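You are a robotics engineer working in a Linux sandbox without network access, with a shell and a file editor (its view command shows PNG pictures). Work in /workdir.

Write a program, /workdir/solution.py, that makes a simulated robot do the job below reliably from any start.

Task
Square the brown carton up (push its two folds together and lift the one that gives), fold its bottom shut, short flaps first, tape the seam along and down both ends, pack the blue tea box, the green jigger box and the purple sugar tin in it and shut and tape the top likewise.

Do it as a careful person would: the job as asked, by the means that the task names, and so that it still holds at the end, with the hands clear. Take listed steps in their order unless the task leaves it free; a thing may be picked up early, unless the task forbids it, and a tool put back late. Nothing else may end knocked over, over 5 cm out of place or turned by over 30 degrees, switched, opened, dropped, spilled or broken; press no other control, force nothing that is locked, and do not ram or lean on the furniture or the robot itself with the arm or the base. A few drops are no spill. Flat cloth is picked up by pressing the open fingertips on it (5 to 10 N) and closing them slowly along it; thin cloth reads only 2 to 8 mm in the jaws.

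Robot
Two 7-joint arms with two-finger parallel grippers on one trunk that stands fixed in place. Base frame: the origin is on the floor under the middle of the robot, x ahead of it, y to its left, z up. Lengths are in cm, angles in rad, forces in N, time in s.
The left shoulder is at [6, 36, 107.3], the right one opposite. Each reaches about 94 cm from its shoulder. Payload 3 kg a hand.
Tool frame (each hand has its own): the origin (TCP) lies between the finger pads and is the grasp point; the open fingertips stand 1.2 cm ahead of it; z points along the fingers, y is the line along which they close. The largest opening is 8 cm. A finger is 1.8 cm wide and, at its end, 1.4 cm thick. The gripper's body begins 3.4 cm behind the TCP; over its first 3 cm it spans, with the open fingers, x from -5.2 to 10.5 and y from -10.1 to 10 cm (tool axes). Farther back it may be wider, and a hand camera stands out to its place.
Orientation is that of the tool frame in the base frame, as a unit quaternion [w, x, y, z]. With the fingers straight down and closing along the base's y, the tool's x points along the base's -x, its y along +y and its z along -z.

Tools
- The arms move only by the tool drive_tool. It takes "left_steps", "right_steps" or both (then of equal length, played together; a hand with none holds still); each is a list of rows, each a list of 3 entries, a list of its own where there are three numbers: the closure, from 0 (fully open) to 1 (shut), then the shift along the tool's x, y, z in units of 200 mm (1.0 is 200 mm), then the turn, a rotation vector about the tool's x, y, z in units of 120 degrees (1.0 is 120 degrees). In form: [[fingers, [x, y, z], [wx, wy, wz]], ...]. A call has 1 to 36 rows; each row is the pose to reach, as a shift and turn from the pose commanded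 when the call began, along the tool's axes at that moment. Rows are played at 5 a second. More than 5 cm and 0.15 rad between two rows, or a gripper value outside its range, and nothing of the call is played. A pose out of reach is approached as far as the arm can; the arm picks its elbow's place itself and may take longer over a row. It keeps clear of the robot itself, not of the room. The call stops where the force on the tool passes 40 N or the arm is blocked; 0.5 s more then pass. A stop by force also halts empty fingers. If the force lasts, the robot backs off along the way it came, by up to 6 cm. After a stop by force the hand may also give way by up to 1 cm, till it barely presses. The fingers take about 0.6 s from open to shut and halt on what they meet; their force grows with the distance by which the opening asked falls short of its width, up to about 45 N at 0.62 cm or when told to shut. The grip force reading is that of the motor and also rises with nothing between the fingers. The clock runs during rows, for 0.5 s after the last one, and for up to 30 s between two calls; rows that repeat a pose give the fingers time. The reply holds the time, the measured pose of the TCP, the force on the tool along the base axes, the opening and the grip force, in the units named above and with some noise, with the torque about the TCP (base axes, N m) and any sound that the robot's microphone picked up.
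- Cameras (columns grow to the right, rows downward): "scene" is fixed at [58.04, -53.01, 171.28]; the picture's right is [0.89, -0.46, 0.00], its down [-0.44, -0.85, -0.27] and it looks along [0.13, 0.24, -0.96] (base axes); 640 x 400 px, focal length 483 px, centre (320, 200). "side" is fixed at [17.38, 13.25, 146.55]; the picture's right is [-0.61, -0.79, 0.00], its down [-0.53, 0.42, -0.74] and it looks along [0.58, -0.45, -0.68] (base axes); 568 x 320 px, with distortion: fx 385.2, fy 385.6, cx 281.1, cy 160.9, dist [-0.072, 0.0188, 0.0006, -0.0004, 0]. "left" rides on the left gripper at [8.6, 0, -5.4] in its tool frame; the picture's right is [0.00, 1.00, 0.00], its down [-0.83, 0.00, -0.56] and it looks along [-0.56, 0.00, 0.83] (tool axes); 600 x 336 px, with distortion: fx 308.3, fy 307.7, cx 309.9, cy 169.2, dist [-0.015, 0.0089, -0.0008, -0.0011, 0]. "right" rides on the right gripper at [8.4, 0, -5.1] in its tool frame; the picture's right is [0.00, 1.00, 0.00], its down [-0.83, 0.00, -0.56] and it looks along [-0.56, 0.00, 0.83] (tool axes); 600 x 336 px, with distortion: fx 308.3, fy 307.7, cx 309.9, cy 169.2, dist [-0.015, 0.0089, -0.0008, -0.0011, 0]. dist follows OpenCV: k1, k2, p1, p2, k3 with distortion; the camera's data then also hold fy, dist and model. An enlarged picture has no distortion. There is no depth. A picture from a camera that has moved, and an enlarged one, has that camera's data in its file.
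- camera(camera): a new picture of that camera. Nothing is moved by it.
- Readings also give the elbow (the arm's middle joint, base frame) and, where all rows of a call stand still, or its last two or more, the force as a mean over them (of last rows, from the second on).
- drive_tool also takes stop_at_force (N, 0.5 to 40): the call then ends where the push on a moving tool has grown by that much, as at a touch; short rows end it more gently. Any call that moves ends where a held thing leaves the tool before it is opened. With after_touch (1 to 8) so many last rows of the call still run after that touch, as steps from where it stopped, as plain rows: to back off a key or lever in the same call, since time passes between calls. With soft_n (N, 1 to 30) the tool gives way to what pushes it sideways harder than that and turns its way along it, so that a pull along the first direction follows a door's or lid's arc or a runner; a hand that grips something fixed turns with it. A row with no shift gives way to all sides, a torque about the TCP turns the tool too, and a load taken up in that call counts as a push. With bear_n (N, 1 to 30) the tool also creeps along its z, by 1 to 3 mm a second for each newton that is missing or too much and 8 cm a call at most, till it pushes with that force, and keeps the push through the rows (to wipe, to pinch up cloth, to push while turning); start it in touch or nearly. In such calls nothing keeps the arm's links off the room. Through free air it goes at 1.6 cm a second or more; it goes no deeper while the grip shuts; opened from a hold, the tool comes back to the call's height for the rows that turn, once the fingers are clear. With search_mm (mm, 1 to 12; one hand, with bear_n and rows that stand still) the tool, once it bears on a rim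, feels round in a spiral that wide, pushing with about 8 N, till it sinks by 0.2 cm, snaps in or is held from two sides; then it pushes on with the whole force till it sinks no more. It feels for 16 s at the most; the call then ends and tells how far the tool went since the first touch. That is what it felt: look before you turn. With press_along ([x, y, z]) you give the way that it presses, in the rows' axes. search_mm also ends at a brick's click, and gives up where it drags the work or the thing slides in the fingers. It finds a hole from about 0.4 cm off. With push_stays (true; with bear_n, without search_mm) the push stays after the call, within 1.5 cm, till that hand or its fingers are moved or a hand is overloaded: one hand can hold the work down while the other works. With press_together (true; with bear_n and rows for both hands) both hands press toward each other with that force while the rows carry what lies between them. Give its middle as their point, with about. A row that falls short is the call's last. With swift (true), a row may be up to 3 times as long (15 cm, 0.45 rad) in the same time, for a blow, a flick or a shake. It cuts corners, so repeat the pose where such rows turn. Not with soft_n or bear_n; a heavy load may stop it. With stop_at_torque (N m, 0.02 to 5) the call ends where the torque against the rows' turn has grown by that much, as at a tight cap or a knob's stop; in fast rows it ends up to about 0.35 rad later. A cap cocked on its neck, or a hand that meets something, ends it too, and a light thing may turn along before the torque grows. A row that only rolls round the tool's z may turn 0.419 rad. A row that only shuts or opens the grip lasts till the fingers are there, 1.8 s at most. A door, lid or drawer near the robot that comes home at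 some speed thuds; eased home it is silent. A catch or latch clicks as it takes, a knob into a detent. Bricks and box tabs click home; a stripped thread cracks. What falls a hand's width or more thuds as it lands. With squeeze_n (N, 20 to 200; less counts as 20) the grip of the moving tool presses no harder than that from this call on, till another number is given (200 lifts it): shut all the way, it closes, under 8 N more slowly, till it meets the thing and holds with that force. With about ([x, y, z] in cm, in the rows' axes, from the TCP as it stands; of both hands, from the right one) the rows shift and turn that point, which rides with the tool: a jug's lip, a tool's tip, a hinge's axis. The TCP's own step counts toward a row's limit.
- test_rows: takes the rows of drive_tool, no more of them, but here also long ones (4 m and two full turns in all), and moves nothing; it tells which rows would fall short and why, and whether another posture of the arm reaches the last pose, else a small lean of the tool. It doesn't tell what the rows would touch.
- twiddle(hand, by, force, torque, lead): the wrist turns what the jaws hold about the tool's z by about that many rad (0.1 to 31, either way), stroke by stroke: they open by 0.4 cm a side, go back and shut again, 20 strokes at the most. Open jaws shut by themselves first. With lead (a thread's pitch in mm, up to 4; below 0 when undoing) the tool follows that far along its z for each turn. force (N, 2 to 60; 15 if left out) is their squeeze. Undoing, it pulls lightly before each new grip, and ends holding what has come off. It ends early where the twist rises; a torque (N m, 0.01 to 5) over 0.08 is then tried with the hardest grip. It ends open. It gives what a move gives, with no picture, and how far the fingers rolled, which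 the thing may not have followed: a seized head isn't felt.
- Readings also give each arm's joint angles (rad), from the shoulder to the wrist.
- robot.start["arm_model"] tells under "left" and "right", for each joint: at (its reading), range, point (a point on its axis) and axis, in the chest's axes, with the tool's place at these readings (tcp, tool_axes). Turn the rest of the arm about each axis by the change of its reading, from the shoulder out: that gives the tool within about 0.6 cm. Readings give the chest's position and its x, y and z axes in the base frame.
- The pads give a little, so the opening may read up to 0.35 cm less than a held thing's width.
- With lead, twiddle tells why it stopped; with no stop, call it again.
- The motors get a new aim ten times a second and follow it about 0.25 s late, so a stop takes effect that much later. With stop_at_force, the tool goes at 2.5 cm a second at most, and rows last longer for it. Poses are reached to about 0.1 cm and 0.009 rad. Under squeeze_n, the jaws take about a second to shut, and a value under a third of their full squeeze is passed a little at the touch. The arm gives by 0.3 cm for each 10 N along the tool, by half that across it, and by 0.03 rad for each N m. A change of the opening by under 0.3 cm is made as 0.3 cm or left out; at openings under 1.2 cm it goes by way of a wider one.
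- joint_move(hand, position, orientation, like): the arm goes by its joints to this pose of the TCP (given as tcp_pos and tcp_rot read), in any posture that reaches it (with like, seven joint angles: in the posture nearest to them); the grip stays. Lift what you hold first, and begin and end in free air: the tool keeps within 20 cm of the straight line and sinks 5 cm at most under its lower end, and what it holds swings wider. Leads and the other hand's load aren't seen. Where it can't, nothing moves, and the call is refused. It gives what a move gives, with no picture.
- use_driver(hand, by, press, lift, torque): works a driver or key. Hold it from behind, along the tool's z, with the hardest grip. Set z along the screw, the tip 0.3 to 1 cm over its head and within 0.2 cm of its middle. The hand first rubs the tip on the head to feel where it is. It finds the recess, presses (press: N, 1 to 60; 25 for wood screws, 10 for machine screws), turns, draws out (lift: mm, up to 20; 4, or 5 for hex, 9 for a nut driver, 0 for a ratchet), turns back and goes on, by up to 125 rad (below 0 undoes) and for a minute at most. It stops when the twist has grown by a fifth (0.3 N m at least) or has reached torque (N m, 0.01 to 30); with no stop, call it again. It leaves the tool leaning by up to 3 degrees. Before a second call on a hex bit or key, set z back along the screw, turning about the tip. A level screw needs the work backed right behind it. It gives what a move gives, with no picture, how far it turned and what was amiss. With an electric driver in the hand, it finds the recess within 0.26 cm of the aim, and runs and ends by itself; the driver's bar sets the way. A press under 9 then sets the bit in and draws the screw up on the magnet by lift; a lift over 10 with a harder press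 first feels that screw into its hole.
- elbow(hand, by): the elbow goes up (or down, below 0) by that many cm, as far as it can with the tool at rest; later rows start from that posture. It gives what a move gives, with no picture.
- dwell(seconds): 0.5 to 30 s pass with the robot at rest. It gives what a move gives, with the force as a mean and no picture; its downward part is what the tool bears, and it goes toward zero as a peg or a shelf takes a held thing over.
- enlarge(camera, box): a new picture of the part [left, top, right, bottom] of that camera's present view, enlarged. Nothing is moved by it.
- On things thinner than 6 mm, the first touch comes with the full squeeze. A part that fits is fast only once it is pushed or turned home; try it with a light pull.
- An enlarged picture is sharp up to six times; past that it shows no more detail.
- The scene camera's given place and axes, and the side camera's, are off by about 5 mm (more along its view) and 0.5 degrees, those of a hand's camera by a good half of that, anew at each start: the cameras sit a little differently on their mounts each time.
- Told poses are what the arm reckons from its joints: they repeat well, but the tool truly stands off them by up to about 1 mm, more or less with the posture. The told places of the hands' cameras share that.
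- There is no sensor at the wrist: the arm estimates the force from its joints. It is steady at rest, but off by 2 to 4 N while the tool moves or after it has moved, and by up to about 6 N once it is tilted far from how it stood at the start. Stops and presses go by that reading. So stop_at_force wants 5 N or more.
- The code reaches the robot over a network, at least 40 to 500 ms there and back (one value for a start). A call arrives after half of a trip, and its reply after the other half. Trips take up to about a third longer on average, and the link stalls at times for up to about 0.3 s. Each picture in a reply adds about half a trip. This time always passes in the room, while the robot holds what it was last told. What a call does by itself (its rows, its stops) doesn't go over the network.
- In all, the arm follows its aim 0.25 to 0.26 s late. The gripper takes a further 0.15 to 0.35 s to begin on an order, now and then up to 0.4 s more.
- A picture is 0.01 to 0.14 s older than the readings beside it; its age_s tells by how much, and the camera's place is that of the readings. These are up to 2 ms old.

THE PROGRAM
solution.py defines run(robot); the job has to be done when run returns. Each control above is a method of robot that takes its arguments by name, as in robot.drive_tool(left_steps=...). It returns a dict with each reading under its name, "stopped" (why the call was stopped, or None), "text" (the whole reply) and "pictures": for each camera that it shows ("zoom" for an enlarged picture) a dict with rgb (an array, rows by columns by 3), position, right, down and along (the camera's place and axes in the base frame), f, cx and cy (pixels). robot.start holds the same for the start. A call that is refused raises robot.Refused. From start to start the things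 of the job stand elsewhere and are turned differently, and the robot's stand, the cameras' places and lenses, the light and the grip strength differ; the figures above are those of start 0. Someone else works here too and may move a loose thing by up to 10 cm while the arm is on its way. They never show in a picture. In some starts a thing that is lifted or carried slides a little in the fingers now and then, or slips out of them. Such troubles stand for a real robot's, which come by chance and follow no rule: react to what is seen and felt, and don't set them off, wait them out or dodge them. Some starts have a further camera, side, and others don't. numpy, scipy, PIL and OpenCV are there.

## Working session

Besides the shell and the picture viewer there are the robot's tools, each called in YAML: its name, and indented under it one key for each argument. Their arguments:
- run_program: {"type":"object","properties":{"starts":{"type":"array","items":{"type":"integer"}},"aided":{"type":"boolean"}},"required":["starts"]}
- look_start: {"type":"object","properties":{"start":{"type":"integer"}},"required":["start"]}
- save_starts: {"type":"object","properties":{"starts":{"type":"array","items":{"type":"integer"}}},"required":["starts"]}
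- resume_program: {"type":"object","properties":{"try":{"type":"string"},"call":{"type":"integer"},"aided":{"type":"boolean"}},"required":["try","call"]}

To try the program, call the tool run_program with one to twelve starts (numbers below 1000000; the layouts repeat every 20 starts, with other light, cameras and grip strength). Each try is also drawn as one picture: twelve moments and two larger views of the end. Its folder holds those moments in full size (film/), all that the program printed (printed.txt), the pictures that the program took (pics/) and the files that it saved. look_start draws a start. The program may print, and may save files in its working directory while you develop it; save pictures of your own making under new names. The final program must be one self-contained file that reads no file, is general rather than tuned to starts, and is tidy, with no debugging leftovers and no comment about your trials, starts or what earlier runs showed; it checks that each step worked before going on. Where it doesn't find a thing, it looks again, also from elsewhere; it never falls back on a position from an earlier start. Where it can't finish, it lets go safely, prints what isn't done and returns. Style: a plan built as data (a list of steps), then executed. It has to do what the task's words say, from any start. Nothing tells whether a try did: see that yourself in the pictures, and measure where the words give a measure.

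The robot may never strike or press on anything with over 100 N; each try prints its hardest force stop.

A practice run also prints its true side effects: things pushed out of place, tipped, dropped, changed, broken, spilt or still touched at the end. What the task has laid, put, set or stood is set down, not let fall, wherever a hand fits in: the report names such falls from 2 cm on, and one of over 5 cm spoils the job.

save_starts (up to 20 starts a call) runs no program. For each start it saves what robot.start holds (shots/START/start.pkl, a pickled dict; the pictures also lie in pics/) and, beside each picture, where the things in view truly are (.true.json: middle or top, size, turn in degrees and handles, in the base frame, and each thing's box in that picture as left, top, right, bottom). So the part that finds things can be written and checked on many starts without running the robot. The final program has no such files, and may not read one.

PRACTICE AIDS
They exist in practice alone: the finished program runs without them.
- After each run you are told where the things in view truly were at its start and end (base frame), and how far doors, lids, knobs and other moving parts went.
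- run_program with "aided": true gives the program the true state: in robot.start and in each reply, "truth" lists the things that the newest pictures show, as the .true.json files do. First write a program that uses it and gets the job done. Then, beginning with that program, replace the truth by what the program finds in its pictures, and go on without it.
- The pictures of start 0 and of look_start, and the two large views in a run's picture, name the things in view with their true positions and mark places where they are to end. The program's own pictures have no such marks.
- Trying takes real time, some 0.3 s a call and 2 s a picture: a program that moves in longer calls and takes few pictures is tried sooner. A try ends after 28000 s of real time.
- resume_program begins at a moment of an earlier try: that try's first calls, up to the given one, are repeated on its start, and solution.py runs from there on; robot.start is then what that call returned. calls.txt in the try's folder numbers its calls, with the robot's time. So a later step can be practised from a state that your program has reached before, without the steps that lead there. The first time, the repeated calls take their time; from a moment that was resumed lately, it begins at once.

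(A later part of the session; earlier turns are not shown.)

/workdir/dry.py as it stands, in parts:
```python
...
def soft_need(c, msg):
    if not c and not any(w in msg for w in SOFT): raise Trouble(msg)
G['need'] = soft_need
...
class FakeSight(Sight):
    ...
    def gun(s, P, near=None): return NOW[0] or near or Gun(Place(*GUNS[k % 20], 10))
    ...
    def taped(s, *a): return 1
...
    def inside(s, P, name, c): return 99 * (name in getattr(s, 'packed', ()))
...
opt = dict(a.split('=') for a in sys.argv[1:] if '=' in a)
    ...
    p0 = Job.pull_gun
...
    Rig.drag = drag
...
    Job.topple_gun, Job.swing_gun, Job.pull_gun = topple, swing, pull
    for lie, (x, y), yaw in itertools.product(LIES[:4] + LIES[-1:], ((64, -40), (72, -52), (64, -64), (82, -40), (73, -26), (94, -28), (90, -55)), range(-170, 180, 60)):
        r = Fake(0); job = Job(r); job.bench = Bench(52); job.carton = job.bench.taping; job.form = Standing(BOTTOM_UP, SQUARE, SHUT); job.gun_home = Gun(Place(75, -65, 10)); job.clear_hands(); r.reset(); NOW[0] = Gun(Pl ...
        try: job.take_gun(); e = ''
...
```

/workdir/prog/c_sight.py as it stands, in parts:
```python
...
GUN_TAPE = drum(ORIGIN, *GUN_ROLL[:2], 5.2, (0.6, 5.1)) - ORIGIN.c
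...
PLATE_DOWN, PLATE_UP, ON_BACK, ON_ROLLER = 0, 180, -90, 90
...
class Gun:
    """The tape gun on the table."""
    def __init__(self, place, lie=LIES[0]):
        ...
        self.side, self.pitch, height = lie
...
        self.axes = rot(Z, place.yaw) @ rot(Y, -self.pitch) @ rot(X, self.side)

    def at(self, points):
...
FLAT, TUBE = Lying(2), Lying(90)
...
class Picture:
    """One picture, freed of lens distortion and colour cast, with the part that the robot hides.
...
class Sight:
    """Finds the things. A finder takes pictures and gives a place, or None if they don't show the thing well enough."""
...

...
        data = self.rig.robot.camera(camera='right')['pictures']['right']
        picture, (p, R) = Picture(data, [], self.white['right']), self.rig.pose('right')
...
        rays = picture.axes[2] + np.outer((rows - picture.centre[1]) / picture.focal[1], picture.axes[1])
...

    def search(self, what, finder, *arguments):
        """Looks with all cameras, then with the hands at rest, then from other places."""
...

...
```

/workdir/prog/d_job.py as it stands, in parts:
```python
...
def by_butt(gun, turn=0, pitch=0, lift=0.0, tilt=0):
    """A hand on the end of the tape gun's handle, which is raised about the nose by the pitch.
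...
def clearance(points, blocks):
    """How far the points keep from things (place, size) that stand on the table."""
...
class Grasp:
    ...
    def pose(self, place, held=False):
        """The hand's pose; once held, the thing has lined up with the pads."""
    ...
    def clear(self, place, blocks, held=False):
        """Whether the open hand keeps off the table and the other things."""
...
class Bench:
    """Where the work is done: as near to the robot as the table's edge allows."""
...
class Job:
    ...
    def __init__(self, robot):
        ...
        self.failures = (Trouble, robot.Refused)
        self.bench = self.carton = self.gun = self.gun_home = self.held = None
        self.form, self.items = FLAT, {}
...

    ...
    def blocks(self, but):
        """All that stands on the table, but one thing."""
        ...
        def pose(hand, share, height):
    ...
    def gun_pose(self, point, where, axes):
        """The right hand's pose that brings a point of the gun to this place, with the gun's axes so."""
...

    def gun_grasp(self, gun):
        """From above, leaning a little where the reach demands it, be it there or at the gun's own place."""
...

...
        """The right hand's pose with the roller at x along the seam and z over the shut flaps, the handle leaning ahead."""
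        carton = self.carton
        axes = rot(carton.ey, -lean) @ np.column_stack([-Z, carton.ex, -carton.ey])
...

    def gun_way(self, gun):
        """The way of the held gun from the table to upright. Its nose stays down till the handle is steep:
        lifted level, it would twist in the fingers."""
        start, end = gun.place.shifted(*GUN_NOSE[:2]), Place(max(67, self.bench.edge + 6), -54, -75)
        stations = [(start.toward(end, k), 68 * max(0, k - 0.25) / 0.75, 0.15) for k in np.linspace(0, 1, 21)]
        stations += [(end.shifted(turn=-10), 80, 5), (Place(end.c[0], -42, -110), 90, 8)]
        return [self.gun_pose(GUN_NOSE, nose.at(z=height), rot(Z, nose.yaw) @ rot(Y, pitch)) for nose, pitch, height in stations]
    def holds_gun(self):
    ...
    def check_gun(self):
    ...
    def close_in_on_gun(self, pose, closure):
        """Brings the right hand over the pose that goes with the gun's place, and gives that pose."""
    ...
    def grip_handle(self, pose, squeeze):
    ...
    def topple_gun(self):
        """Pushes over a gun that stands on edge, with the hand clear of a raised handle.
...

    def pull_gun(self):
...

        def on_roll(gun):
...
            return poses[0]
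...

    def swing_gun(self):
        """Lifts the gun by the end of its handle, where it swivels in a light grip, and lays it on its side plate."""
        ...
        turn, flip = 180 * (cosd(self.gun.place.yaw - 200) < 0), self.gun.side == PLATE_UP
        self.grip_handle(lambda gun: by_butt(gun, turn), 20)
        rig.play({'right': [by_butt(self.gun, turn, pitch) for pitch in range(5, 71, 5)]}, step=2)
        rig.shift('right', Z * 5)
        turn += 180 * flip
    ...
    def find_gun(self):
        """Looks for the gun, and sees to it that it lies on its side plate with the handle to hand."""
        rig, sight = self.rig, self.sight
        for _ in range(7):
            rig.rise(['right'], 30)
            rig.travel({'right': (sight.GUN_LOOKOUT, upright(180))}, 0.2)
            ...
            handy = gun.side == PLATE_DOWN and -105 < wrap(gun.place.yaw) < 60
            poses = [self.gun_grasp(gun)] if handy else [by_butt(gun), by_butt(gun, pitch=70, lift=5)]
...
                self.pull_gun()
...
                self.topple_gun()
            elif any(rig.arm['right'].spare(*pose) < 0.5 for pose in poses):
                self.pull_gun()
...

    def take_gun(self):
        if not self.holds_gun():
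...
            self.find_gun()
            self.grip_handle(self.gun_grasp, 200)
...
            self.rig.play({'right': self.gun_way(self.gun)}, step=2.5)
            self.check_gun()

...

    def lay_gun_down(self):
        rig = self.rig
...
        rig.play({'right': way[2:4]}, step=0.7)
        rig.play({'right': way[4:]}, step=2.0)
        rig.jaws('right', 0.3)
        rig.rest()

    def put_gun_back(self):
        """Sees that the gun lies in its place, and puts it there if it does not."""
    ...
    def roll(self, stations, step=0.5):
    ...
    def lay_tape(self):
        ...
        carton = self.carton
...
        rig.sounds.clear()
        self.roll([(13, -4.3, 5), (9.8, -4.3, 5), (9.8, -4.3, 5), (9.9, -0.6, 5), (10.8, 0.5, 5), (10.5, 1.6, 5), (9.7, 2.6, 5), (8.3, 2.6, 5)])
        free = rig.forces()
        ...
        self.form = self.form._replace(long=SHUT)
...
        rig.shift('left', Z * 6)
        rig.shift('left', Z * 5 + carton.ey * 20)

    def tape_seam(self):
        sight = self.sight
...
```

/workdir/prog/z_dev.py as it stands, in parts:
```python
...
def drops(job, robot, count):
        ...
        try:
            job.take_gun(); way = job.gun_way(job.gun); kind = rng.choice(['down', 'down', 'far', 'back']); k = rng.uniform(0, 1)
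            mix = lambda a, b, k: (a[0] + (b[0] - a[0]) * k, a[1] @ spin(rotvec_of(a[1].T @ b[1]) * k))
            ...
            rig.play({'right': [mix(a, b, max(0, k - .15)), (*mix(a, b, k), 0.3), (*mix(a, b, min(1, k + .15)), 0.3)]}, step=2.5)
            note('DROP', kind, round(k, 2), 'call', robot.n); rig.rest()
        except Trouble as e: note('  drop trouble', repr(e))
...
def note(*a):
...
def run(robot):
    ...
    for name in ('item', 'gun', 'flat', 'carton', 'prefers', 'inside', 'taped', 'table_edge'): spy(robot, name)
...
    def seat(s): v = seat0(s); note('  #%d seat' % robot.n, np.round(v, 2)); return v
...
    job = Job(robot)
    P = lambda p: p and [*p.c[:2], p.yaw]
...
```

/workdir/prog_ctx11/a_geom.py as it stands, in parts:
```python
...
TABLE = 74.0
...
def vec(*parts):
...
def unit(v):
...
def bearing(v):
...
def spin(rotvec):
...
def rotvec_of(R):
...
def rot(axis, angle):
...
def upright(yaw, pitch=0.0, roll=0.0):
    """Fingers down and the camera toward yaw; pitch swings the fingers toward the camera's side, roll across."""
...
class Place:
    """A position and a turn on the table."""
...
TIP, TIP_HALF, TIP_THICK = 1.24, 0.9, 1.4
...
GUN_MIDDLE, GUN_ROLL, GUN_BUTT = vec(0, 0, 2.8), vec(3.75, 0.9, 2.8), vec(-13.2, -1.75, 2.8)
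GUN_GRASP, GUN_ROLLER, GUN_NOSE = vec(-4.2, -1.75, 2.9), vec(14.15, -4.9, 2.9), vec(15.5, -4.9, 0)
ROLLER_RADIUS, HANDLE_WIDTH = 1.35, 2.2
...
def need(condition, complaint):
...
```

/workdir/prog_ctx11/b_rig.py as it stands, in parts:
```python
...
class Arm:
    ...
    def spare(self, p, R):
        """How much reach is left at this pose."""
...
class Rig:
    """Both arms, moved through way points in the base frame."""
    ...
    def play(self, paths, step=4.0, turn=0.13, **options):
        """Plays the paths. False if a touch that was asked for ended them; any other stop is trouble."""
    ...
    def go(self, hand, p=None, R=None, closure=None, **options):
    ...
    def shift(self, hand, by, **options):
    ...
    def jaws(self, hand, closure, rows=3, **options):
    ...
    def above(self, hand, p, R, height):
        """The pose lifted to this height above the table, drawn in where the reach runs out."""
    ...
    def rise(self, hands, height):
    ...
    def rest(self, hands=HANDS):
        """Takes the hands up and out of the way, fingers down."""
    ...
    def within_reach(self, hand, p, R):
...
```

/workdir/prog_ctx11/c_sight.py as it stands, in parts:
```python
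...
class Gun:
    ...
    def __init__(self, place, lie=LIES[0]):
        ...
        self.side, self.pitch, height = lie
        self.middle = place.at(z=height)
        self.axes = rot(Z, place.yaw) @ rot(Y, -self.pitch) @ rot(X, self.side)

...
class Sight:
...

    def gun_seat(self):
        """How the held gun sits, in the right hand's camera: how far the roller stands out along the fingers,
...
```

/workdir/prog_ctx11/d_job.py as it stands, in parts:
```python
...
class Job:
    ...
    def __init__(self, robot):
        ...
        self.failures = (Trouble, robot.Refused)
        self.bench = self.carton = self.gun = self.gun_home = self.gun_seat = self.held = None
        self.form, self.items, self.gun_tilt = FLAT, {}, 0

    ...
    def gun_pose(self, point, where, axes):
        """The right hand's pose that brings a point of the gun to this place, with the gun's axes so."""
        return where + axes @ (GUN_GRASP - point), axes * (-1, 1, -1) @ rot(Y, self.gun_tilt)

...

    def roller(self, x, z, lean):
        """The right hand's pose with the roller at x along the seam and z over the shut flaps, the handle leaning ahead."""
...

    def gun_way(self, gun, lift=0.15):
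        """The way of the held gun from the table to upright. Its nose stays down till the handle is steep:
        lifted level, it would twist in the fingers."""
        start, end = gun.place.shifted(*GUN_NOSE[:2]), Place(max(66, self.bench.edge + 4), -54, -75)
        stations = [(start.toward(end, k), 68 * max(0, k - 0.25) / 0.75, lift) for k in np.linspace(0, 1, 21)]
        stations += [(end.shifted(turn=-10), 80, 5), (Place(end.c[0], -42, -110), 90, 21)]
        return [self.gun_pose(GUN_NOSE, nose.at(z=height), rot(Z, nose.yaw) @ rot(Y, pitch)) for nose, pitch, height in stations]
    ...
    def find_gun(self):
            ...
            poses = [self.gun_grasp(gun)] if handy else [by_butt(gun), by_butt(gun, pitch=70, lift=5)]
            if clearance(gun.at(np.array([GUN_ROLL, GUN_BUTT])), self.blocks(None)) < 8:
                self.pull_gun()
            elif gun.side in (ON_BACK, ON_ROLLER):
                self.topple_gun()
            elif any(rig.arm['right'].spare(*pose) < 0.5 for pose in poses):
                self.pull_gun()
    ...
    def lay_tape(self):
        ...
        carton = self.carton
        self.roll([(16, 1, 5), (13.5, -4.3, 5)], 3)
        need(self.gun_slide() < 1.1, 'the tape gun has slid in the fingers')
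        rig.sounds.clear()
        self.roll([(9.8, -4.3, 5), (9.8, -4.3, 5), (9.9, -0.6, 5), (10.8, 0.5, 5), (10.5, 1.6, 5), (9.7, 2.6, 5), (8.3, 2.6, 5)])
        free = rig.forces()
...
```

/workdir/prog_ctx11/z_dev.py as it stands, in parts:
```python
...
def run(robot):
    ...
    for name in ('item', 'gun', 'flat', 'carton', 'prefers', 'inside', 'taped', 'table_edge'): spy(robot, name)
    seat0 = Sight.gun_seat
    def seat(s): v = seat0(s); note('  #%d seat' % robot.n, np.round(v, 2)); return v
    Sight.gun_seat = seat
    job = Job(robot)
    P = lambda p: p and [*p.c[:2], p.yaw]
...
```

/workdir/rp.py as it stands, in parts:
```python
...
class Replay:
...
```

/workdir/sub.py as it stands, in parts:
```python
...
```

```bash
cd /workdir && cp -r prog prog_ctx11 && python3 - <<'E'
from sub import *
between('c', "    def gun_seat(self):", "    def search(self", '''    def handle_depth(self):
        """How far out along the right hand's fingers the held handle sits, by how wide it looks from that hand."""
        data = self.rig.robot.camera(camera='right')['pictures']['right']
        picture, (p, R) = Picture(data, [], self.white['right']), self.rig.pose('right')
        rows, middle = np.arange(20, 230), int(picture.centre[0])
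        teal = ((picture.hue > 140) & (picture.hue < 205) & (picture.chroma > 0.15))[rows]
        widths = np.argmin(teal[:, middle:], axis=1) + np.argmin(teal[:, middle - 1::-1], axis=1)
        rays = picture.axes[2] + np.outer((rows - picture.centre[1]) / picture.focal[1], picture.axes[1])
        points = picture.position + rays * (picture.focal[0] * HANDLE_WIDTH / np.maximum(widths, 1))[:, None]
        return float(np.median((points - p) @ R[:, 2]))

''')
sub('d', """        self.bench = self.carton = self.gun = self.gun_home = self.gun_seat = self.held = None
        self.form, self.items, self.gun_tilt = FLAT, {}, 0""", """        self.bench = self.carton = self.gun = self.gun_home = self.held = None
        self.form, self.items = FLAT, {}
        self.gun_tilt = self.gun_seat = self.gun_slid = 0""")
sub('d', """        return where + axes @ (GUN_GRASP - point), axes * (-1, 1, -1) @ rot(Y, self.gun_tilt)""",
"""        R = axes * (-1, 1, -1) @ rot(Y, self.gun_tilt)
        return where + axes @ (GUN_GRASP - point) - R[:, 2] * self.gun_slid, R""")
between('d', "    def roller(self, x, z, lean):", "    def gun_way", '''    def roller(self, x, z, lean, y=0):
        """The right hand's pose with the roller at x along the seam and z over the shut flaps, the handle leaning ahead."""
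        carton = self.carton
        axes = rot(carton.ey, -lean) @ np.column_stack([-Z, carton.ex, -carton.ey])
        return self.gun_pose(GUN_ROLLER, carton.at(x, y, self.top + z), axes)

''')
sub('d', "Place(max(66, self.bench.edge + 4), -54, -75)", "Place(max(67, self.bench.edge + 6), -54, -75)")
sub('d', "(Place(end.c[0], -42, -110), 90, 21)]", "(Place(end.c[0], -42, -110), 90, 8)]")
between('d', "    def pull_gun(self):", "    def swing_gun", '''    def pull_gun(self):
        """Draws a gun that lies too far off, or too near the carton, toward a free spot under the fingertips.
        The farther it lies, the more the hand leans and the nearer to the roll's edge it presses."""
        rig, arm = self.rig, self.rig.arm['right']

        def on_roll(gun):
            top = vec(*gun.at(GUN_ROLL)[:2], gun.at(GUN_TAPE)[:, 2].max())
            out = unit((top - arm.shoulder) * (1, 1, 0))
            poses = [(top + Z * TIP - self.carton.ey * 1.5, upright(self.carton.yaw - 90))]
            for lean, inset in ((12, 0), (12, 2.5), (24, 2.5), (24, 4.2), (32, 4.2), (40, 4.2), (48, 4.4)):
                R = upright(bearing(out), lean)
                poses.append((top - out * inset * (not gun.on_edge) - R @ vec(-TIP_HALF, 0, TIP), R))
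            poses = [pose for pose in poses if arm.spare(*pose) > 0.5]
            need(poses, 'the tape gun lies out of reach')
            return poses[0]
        p, R = self.close_in_on_gun(on_roll, 0.7)
        way = (vec(max(68, self.bench.edge + 8), -50, 0) - self.gun.at(GUN_GRASP)) * (1, 1, 0)
        rig.go('right', p + Z * 2.5, R)
        rig.drag('right', p, unit(way) * min(np.linalg.norm(way), 22), 10)

''')
sub('d', """            if clearance(gun.at(np.array([GUN_ROLL, GUN_BUTT])), self.blocks(None)) < 8:
                self.pull_gun()
            elif gun.side in (ON_BACK, ON_ROLLER):
                self.topple_gun()
""", """            if clearance(gun.at(np.array([GUN_ROLL, GUN_BUTT])), self.blocks(None)) < 8 or gun.at(GUN_ROLL)[0] > 84 and not handy:
                self.pull_gun()
            elif gun.on_edge:
                self.topple_gun()
""")
sub('c', """        self.middle = place.at(z=height)
""", """        self.middle, self.on_edge = place.at(z=height), self.side in (ON_BACK, ON_ROLLER)
""")
between('d', "    def take_gun(self):", "    def put_gun_back", '''    def take_gun(self):
        if not self.holds_gun():
            self.gun_slid = 0
            self.find_gun()
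            self.grip_handle(self.gun_grasp, 200)
            self.gun_seat = self.sight.handle_depth()
            self.rig.play({'right': self.gun_way(self.gun)}, step=2.5)
            self.check_gun()

    def allow_for_slide(self):
        """Measures how far the gun has slid toward the fingertips, so that the hand's poses make up for it."""
        slid = self.sight.handle_depth() - self.gun_seat
        self.gun_slid = slid if 0.3 < slid < 4 else 0

    def lay_gun_down(self):
        rig = self.rig
        self.allow_for_slide()
        way = self.gun_way(self.gun_home)[::-1]
        rig.play({'right': [rig.above('right', *way[0], rig.aim['right'][0][2] - TABLE), *way[:2]]}, step=2.5)
        rig.play({'right': way[2:4]}, step=0.7)
        rig.play({'right': way[4:]}, step=2.0)
        rig.jaws('right', 0.3)
        rig.rest()

''')
sub('d', "def gun_way(self, gun, lift=0.15):", "def gun_way(self, gun):")
sub('d', "68 * max(0, k - 0.25) / 0.75, lift) for k", "68 * max(0, k - 0.25) / 0.75, 0.15) for k")
sub('d', """        self.roll([(16, 1, 5), (13.5, -4.3, 5)], 3)
        need(self.gun_slide() < 1.1, 'the tape gun has slid in the fingers')
        rig.sounds.clear()
        self.roll([(9.8, -4.3, 5), (9.8, -4.3, 5),""", """        self.roll([(14, -4.3, 5, -13), (13.5, -4.3, 5)], 3)
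        self.allow_for_slide()
        rig.sounds.clear()
        self.roll([(13, -4.3, 5), (9.8, -4.3, 5), (9.8, -4.3, 5),""")
sub('d', """        rig.shift('left', Z * 6)
        rig.shift('left', Z * 5 + carton.ey * 20)
        self.roll([(-18, 0, 20), (-14, 6, 5)], 4)
""", """        self.roll([(-18, -3, 20, -11), (-4, -3, 5, -19)], 4)
        rig.shift('left', Z * 6)
        rig.shift('left', Z * 5 + carton.ey * 20)
""")
sub('z', """    seat0 = Sight.gun_seat
    def seat(s): v = seat0(s); note('  #%d seat' % robot.n, np.round(v, 2)); return v
    Sight.gun_seat = seat
""", """    seat0 = Sight.handle_depth
    def seat(s): v = seat0(s); note('  #%d seat' % robot.n, np.round(v, 2)); return v
    Sight.handle_depth = seat
""")
s = open('dry.py').read()
s = s.replace("def gun_seat(s): return np.zeros(2)", "def handle_depth(s): return 0.")
s = s.replace("((64, -40), (72, -52), (64, -64), (82, -40), (73, -26))", "((64, -40), (72, -52), (64, -64), (82, -40), (73, -26), (94, -28), (90, -55))")
s = s.replace("""    def pull(s): p0(s); g = s.gun; d = s.rig.aim["right"][0] - g.at(GUN_ROLL) + s.carton.ey * 1.5; NOW[0] = Gun(Place(*(g.middle + d)[:2], g.place.yaw), g.lie)""",
"""    d0 = Rig.drag; BY = [0]
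    def drag(s, hand, p, by, f): BY[0] = by; d0(s, hand, p, by, f)
    Rig.drag = drag
    def pull(s): p0(s); g = s.gun; NOW[0] = Gun(Place(*(g.middle + BY[0])[:2], g.place.yaw), g.lie)""")
open('dry.py', 'w').write(s)
E
(python3 dry.py 0 2 15 2>&1 | cut -c1-200) & (python3 dry.py gun 2>&1 | cut -c1-220 | tail -30); wait
```

```text
START 0
  calls 317 rows 2682
START 2
  calls 303 rows 2641
START 15
  16 fold the top's s: spare 0.1 right 539
  calls 328 rows 2893
Traceback (most recent call last):
  File "/workdir/dry.py", line 104, in <module>
    try: job.take_gun(); e = ''
         ~~~~~~~~~~~~^^
  File "d_job", line 822, in take_gun
  File "d_job", line 808, in find_gun
  File "/workdir/dry.py", line 100, in pull
    def pull(s): p0(s); g = s.gun; NOW[0] = Gun(Place(*(g.middle + BY[0])[:2], g.place.yaw), g.lie)
                 ~~^^^
  File "d_job", line 776, in pull_gun
  File "d_job", line 735, in close_in_on_gun
  File "d_job", line 183, in close_in
  File "d_job", line 734, in approach
  File "d_job", line 775, in on_roll
IndexError: list index out of range
```

```bash
cd /workdir && sed -i "s/if not c and not any(w in msg for w in SOFT): raise/if not c and ('reach' in msg or 'side plate' in msg or not any(w in msg for w in SOFT)): raise/" dry.py && python3 dry.py gun 2>&1 | cut -c1-200 | tail -40
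```

```text
(90, 6.5) 94 -28 10 the tape gun lies out of reach ['pull', 'pull_gun', 'close_in_on_gun'] 
(-90, 21.5) 94 -28 10 the tape gun lies out of reach ['pull', 'pull_gun', 'close_in_on_gun'] 
2 of 210
```

```bash
cd /workdir && python3 log.py 078_start71 258 266 | cut -c1-170; ./build inspect from=078_start71:7 call=260 'home=[75.4,-60.1,10.5]' last=8
```

```text
258 tape_seam/lay_tape/roll | r 79.6 -21.8 111.4 F 2 2 0 w0.00 thud stopped in row 10 (right hand): the held thing lef
259 let_go/rest/rise | l 60.0 -6.6 101.9 F -1 0 -4 w3.42  
260 let_go/rest/travel | l 45.9 29.9 106.8 F -0 1 -0 w3.42 | r 44.1 -46.1 106.0 F 1 -1 0 w0.00  
262 take_gun/find_gun/travel | r 58.1 -60.1 108.0 F -0 1 0 w6.39  
resume /workdir/runs/078_start71 call 260
```

run_program:
  starts: [71]
  aided: true

```text
start 71: the program ran to its end; ended at 820 s after 461 calls; force stops 0; side effects: none; picture: runs/079_start71/film.png
truly, at the start (base frame, cm): brown carton middle [68.4, -25.7, 74.2], turned 47.0 degrees; blue tea box middle [66.3, -1.5, 76.1], turned 49.0 degrees; brown carton inside top [71.7, -28.7, 80.8], turned 47.0 degrees; green jigger box middle [72.6, 16.7, 76.1], turned -67.0 degrees; purple sugar tin middle [83.6, 6.4, 76.0], turned -66.0 degrees; brown carton left top flap middle [60.5, -22.5, 74.8], turned to 0.0 degrees (shut 90.0, open 0.0); brown carton front top flap middle [62.2, -20.0, 74.2], turned to 0.0 degrees (shut 90.0, open 0.0); brown carton left wall middle [66.4, -27.9, 74.8], turned to 2.0 degrees (shut 90.0, open 0.0); brown carton left bottom flap middle [72.3, -33.3, 74.8], turned to 0.0 degrees (shut 90.0, open 0.0); brown carton front bottom flap middle [74.6, -31.4, 74.2], turned to 0.0 degrees (shut 90.0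, open 0.0); brown carton back top flap middle [71.0, -10.5, 75.0], turned to 0.0 degrees (shut 90.0, open 0.0); brown carton right top flap middle [73.3, -8.5, 74.4], turned to -0.0 degrees (shut 90.0, open 0.0); brown carton back wall middle [77.2, -16.1, 75.0], turned to 178.0 degrees (shut 90.0, open 0.0)
truly, at the end (base frame, cm): brown carton middle [68.4, -25.7, 74.2], turned 47.0 degrees; blue tea box middle [66.3, -1.5, 76.1], turned 49.0 degrees; brown carton inside top [71.7, -28.7, 80.8], turned 47.0 degrees; green jigger box middle [72.6, 16.7, 76.1], turned -67.0 degrees; purple sugar tin middle [83.6, 6.4, 76.0], turned -66.0 degrees; teal tape gun middle [70.3, -48.1, 76.9], turned -32.0 degrees; brown carton left top flap middle [60.5, -22.5, 74.8], turned to 0.0 degrees (shut 90.0, open 0.0); brown carton left wall middle [66.4, -27.9, 74.8], turned to 2.0 degrees (shut 90.0, open 0.0); brown carton left bottom flap middle [72.3, -33.3, 74.8], turned to 0.0 degrees (shut 90.0, open 0.0)
truly, parts that move: brown carton left top flap turns from 90 (shut) to 0 (open) degrees: 0 at the start, 0 to 0 on the way, 0 at the end; brown carton front top flap turns from 90 (shut) to 0 (open) degrees: 0 at the start, 0 to 0 on the way, 0 at the end; brown carton left wall turns from 90 (shut) to 0 (open) degrees: 2 at the start, 2 to 2 on the way, 2 at the end; brown carton left bottom flap turns from 90 (shut) to 0 (open) degrees: 0 at the start, 0 to 0 on the way, 0 at the end; brown carton front bottom flap turns from 90 (shut) to 0 (open) degrees: 0 at the start, 0 to 0 on the way, 0 at the end; brown carton back top flap turns from 90 (shut) to 0 (open) degrees: 0 at the start, 0 to 0 on the way, 0 at the end; brown carton right top flap turns from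 90 (shut) to 0 (open) degrees: -0 at the start, -0 to -0 on the way, -0 at the end; brown carton back wall turns from 90 (shut) to 0 (open) degrees: 178 at the start, 178 to 178 on the way, 178 at the end
step 7 call 519 ['tape_seam', 'lay_tape', 'close_in_on_carton', 'close_in']
tape the bottom: the carton does not stay where it is seen
step 7 call 594 ['close_in_on_carton', 'close_in', 'search', 'need']
tape the bottom: the carton is not to be seen
step 7 call 684 ['approach', 'travel', 'route', 'need']
tape the bottom: the left arm does not reach there
step 7 call 709 ['tape_seam', 'take_gun', 'play', 'need']
tape the bottom: a move was stopped: stopped in row 11 (right hand): the held thing left the tool; the commanded pose is now the measured one
GAVE UP at 7
carton 68.88 -23.74 6.6
```

resume_program:
  try: "078_start71"
  call: 260
  aided: true

```text
start 71: the program ran to its end; ended at 846 s after 165 calls; force stops 0; side effects: none; picture: runs/080_start71/film.png
truly, at the start (base frame, cm): brown carton middle [68.4, -25.7, 74.2], turned 47.0 degrees; blue tea box middle [66.3, -1.5, 76.1], turned 49.0 degrees; brown carton inside top [71.7, -28.7, 80.8], turned 47.0 degrees; green jigger box middle [72.6, 16.7, 76.1], turned -67.0 degrees; purple sugar tin middle [83.6, 6.4, 76.0], turned -66.0 degrees; brown carton left top flap middle [60.5, -22.5, 74.8], turned to 0.0 degrees (shut 90.0, open 0.0); brown carton front top flap middle [62.2, -20.0, 74.2], turned to 0.0 degrees (shut 90.0, open 0.0); brown carton left wall middle [66.4, -27.9, 74.8], turned to 2.0 degrees (shut 90.0, open 0.0); brown carton left bottom flap middle [72.3, -33.3, 74.8], turned to 0.0 degrees (shut 90.0, open 0.0); brown carton front bottom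 flap middle [74.6, -31.4, 74.2], turned to 0.0 degrees (shut 90.0, open 0.0); brown carton back top flap middle [71.0, -10.5, 75.0], turned to 0.0 degrees (shut 90.0, open 0.0); brown carton right top flap middle [73.3, -8.5, 74.4], turned to -0.0 degrees (shut 90.0, open 0.0); brown carton back wall middle [77.2, -16.1, 75.0], turned to 178.0 degrees (shut 90.0, open 0.0)
truly, at the end (base frame, cm): brown carton middle [64.6, -15.2, 85.6], turned -19.0 degrees; blue tea box middle [80.0, 25.1, 76.1], turned 90.0 degrees; brown carton inside top [66.8, -8.9, 90.1], turned -19.0 degrees; green jigger box middle [60.0, 25.0, 76.1], turned -90.0 degrees; purple sugar tin middle [70.0, 24.9, 76.0], turned 24.0 degrees; brown carton left wall middle [57.9, -5.8, 85.6], turned to 87.0 degrees (shut 90.0, open 0.0); brown carton left bottom flap middle [61.0, -7.1, 90.3], turned to 90.3 degrees (shut 90.0, open 0.0); brown carton front bottom flap middle [65.7, -12.1, 90.7], turned to 90.3 degrees (shut 90.0, open 0.0)
truly, parts that move: brown carton left top flap turns from 90 (shut) to 0 (open) degrees: 0 at the start, 0 to 0.5 on the way, 0.4 at the end; brown carton front top flap turns from 90 (shut) to 0 (open) degrees: 0 at the start, -0.3 to 1.5 on the way, 1.4 at the end; brown carton left wall turns from 90 (shut) to 0 (open) degrees: 2 at the start, 2 to 135 on the way, 87 at the end; brown carton left bottom flap turns from 90 (shut) to 0 (open) degrees: 0 at the start, 0 to 149 on the way, 90.3 at the end; brown carton front bottom flap turns from 90 (shut) to 0 (open) degrees: 0 at the start, -0.1 to 90.4 on the way, 90.3 at the end; brown carton back top flap turns from 90 (shut) to 0 (open) degrees: 0 at the start, 0 to 0.9 on the way, 0.9 at the end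; brown carton right top flap turns from 90 (shut) to 0 (open) degrees: -0 at the start, -0.1 to -0 on the way, -0 at the end; brown carton back wall turns from 90 (shut) to 0 (open) degrees: 178 at the start, 45 to 178 on the way, 93 at the end
carton 66.46 -8.94 -20.7
```

```bash
cd /workdir
cut -c1-150 runs/080_start71/sight.txt; python3 log.py 080_start71 260 430 right | grep "drag\|roll\|lay_gun" | cut -c1-120
```

```text
7 tape the bottom (call 260, t=480)
  #265 gun 0 (96.18, -27.96, 107.5 deg) [0.50 0.90 0.59 0.00 0.00]    4.6s
  #272 gun 0 (96.85, -28.01, 107.0 deg) [0.67 0.93 0.53 0.00 0.00] err +0.3 +0.1 -1 reck -0.4 +0.1 -0  4.7s
  #285 gun 0 (88.58, -29.20, 138.0 deg) [0.65 0.87 0.44 0.00 0.00]    4.5s
  #292 gun 0 (89.07, -29.38, 140.8 deg) [0.87 0.87 0.00 0.00 0.00] err +0.4 +0.0 +2 reck -0.1 +0.2 -1  0.2s
  #303 gun 0 (72.31, -40.15, 152.5 deg) [0.74 0.95 0.31 0.00 0.00] err +0.2 +0.0 -0 reck +17.0 +10.8 -12  4.6s
  #310 gun 0 (72.52, -40.29, 154.0 deg) [0.88 0.88 0.00 0.00 0.00] err +0.4 -0.1 +1 reck +0.2 +0.0 -0  0.2s
  #320 gun 0 (63.77, -46.72, 168.2 deg) [0.71 0.92 0.39 0.00 0.00] err +0.2 +0.2 +0 reck +8.9 +6.6 -14  4.2s
  #327 gun 0 (64.14, -46.93, 167.5 deg) [0.97 0.57 0.00 0.00 0.00] err +0.5 -0.0 -0 reck +0.2 +0.2 +0  0.2s
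  #348 gun 0 (72.66, -57.45, -60.0 deg) [0.81 0.97 0.37 0.00 0.00] err -0.0 +0.0 +0 reck -8.6 +10.6 +48  4.5s
  #354 gun 0 (72.87, -57.76, -59.5 deg) [0.96 0.57 0.00 0.00 0.00] err +0.2 -0.3 +0 reck -0.0 +0.0 +0  0.2s
  #358 seat -1.31
  #364 carton  (66.44, -8.98, -20.7 deg) [0.94 0.88] err -0.1 -0.1 -1 reck -0.0 -0.1 -1 bbf=53 btf=1 bw=93 fbf=53 ftf=-0 lbf=90 ltf=0 lw=87 rbf=91 rtf
  #373 carton  (66.44, -8.98, -20.3 deg) [0.91 0.76] err -0.1 -0.1 -0 reck -0.1 -0.1 -1 bbf=90 btf=1 bw=93 fbf=90 ftf=0 lbf=90 ltf=0 lw=87 rbf=91 rtf=
  #375 seat -1.22
  #396 seat -1.14
  #407 carton  (66.46, -8.94, -20.7 deg) [0.92 0.97] err -0.3 -0.0 -2 reck -0.3 -0.1 -1 fbf=90 lbf=90 lw=87 0.1s
  #411 taped   [0.00 1.00 0.00 0.17]    0.0s
8 put the tape gun back (call 411, t=812)
  #415 gun 0 (74.70, -60.10, 12.0 deg) [0.78 0.84 0.00 0.00 0.00]    0.2s
274 find_gun/pull_gun/drag | r 90.9 -25.1 81.0 F -0 0 3 w2.40  stopped in row 12 (right hand): the force on the t
275 pull_gun/drag/bear | r 90.9 -25.1 81.0 F -2 -0 8 w2.40  
276 pull_gun/drag/bear | r 90.9 -25.1 81.0 F -1 -1 8 w2.37  
277 pull_gun/drag/bear | r 90.9 -25.1 81.0 F -2 0 9 w2.40  
278 pull_gun/drag/bear | r 91.0 -25.1 81.0 F -3 -0 12 w2.40  
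279 pull_gun/drag/shift | r 71.8 -36.2 80.3 F 2 0 1 w2.40  
294 find_gun/pull_gun/drag | r 85.0 -29.1 81.1 F 2 0 2 w2.40  stopped in row 10 (right hand): the force on the t
295 pull_gun/drag/bear | r 85.0 -29.1 81.1 F 1 -0 6 w2.43  
296 pull_gun/drag/bear | r 85.0 -29.1 81.1 F -1 -0 10 w2.43  
297 pull_gun/drag/shift | r 67.6 -42.3 81.1 F 2 1 9 w2.37  
312 find_gun/pull_gun/drag | r 68.1 -40.8 81.1 F 0 -1 1 w2.40  stopped in row 10 (right hand): the force on the t
313 pull_gun/drag/bear | r 68.2 -40.8 81.1 F -2 -2 9 w2.43  
314 pull_gun/drag/shift | r 59.3 -50.2 81.1 F 2 3 8 w2.40  
374 tape_seam/lay_tape/roll | r 80.5 -14.3 105.2 F 2 1 -6 w2.19  
376 tape_seam/lay_tape/roll | r 75.6 -12.5 112.1 F 2 3 -6 w2.19 rip, rip 
377 tape_seam/lay_tape/roll | r 75.6 -12.5 110.8 F 1 3 -5 w2.19  
380 tape_seam/lay_tape/roll | r 73.6 -11.7 110.5 F 4 -0 5 w2.19 rip 
383 tape_seam/lay_tape/roll | r 53.8 -4.3 107.9 F 2 2 6 w2.25 rip, rip, rip, rip, rip, rip 
384 tape_seam/lay_tape/roll | r 48.9 -2.6 106.6 F 1 2 2 w2.25 rip 
390 tape_seam/lay_tape/roll | r 45.0 -1.2 100.5 F -3 5 -4 w2.22 rip, rip, rip 
391 tape_seam/lay_tape/roll | r 44.9 -1.1 98.5 F -2 5 -3 w2.22  
392 tape_seam/lay_tape/roll | r 39.2 0.8 102.3 F 1 2 -6 w2.22 snap 
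393 tape_seam/lay_tape/roll | r 57.5 -26.1 106.4 F 0 3 -5 w2.22  
397 tape_seam/lay_gun_down | r 70.2 -53.2 98.8 F -0 1 -6 w2.19  
398 tape_seam/lay_gun_down | r 69.2 -47.6 93.0 F -0 -0 -7 w2.19  
399 tape_seam/lay_gun_down | r 71.6 -62.7 76.9 F -0 1 -4 w2.19  
400 tape_seam/lay_gun_down/jaws | r 71.6 -62.6 77.0 F -0 0 -0 w5.61  
401 lay_gun_down/rest/rise | r 71.7 -62.7 101.0 F -1 -0 1 w5.61  
402 lay_gun_down/rest/travel | r 44.0 -46.1 106.1 F 1 -1 1 w5.61  
```

View /workdir/runs/080_start71/film.png

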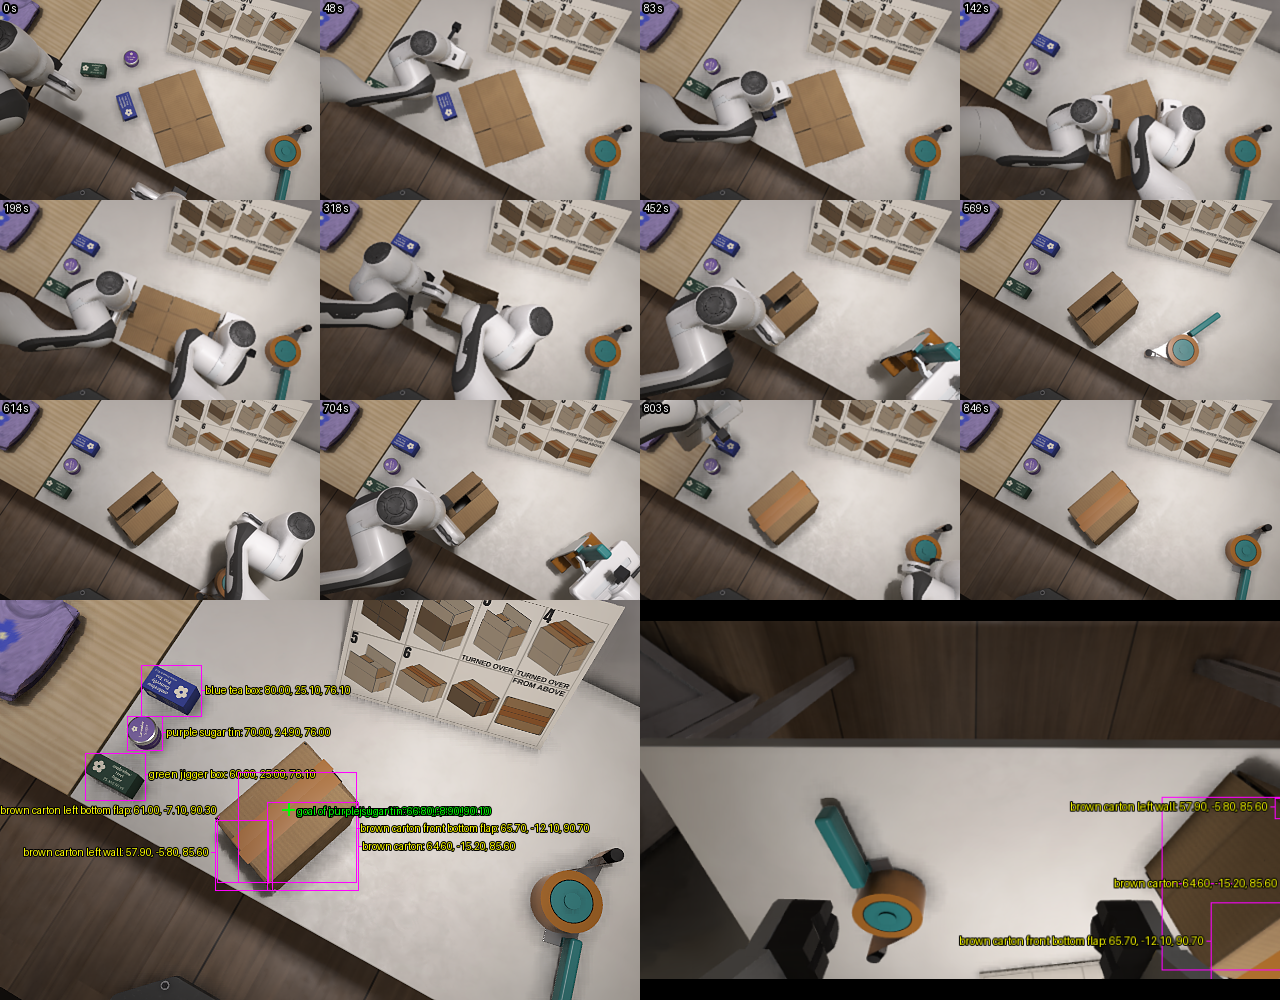

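```bash
cd /workdir && python3 - <<'E'
from sub import *
sub('d', """        way = (vec(max(68, self.bench.edge + 8), -50, 0) - self.gun.at(GUN_GRASP)) * (1, 1, 0)
""", """        way = (vec(70, -50, 0) - self.gun.at(GUN_GRASP)) * (1, 1, 0)
        way[0] = max(way[0], self.bench.edge + 7.5 - self.gun.at(np.array([GUN_ROLL, GUN_GRASP]))[:, 0].min())
""")
sub('d', """        self.grip_handle(lambda gun: by_butt(gun, turn), 20)
        rig.play({'right': [by_butt(self.gun, turn, pitch) for pitch in range(5, 71, 5)]}, step=2)
""", """        self.grip_handle(lambda gun: rig.within_reach('right', *by_butt(gun, turn)), 20)
        rig.play({'right': [rig.within_reach('right', *by_butt(self.gun, turn, pitch)) for pitch in range(5, 71, 5)]}, step=2)
""")
sub('d', """            poses = [self.gun_grasp(gun)] if handy else [by_butt(gun), by_butt(gun, pitch=70, lift=5)]
""", """            if handy:
                reach = arm.spare(*self.gun_grasp(gun))
            else:
                reach = min(arm.spare(*by_butt(gun)) + 3, arm.spare(*by_butt(gun, pitch=70, lift=5)))
""")
sub('d', "            elif any(rig.arm['right'].spare(*pose) < 0.5 for pose in poses):", "            elif reach < 0.5:")
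sub('d', """        rig, sight = self.rig, self.sight
        for _ in range(7):
            rig.rise(['right'], 30)""", """        rig, sight, arm = self.rig, self.sight, self.rig.arm['right']
        for _ in range(9):
            rig.rise(['right'], 30)""")
between('z', "            job.take_gun(); way = job.gun_way", "            note('DROP'", """            job.take_gun(); way = job.gun_way(job.gun); kind = rng.choice(['down', 'far1', 'far2', 'far2', 'back']); k = rng.uniform(0, 1)
            mix = lambda a, b, k: (a[0] + (b[0] - a[0]) * k, a[1] @ spin(rotvec_of(a[1].T @ b[1]) * k))
            f1 = job.roller(14, -4.3, 5, -13)
            a, b = {'down': (way[-1], way[-3]), 'far1': (way[-1], f1), 'far2': (f1, job.roller(13.5, -4.3, 5)), 'back': (job.roller(-4, -3, 5, -19), way[-1])}[kind]
            if kind in ('back', 'far2'): rig.play({'right': [a]})
            rig.play({'right': [mix(a, b, max(0, k - .15)), (*mix(a, b, k), 0.3), (*mix(a, b, min(1, k + .15)), 0.3)]}, step=2.5)
""")
s = open('dry.py').read()
s = s.replace("job.bench = Bench(52); job.carton", "job.bench = Bench(float(opt.get('edge', 52))); job.carton")
s = s.replace("NOW[0] = Gun(Place(x, y, yaw), lie); n += 1", "NOW[0] = Gun(Place(max(x, job.bench.edge + 6), y, yaw), lie); n += 1")
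open('dry.py', 'w').write(s)
E
(python3 dry.py gun edge=62.5 2>&1 | cut -c1-200 | tail -12) & (python3 dry.py gun 2>&1 | cut -c1-220 | tail -12); wait
```

```text
(90, 6.5) 94 -28 10 the tape gun lies out of reach ['pull', 'pull_gun', 'close_in_on_gun'] 
(-90, 21.5) 94 -28 10 the tape gun lies out of reach ['pull', 'pull_gun', 'close_in_on_gun'] 
2 of 210
(90, 6.5) 94 -28 10 the tape gun lies out of reach ['pull', 'pull_gun', 'close_in_on_gun'] 
(-90, 21.5) 94 -28 10 the tape gun lies out of reach ['pull', 'pull_gun', 'close_in_on_gun'] 
2 of 210
```

```bash
cd /workdir && ./build last=8 drops=5 && tail -3 solution.py >/dev/null && grep -n "^STATE\|^FIRST\|^INSPECT" solution.py
```

```text
1824:INSPECT, RETRY, DROPS = False, True, 5
1825:STATE = None
1826:FIRST, LAST = 0, 8
```

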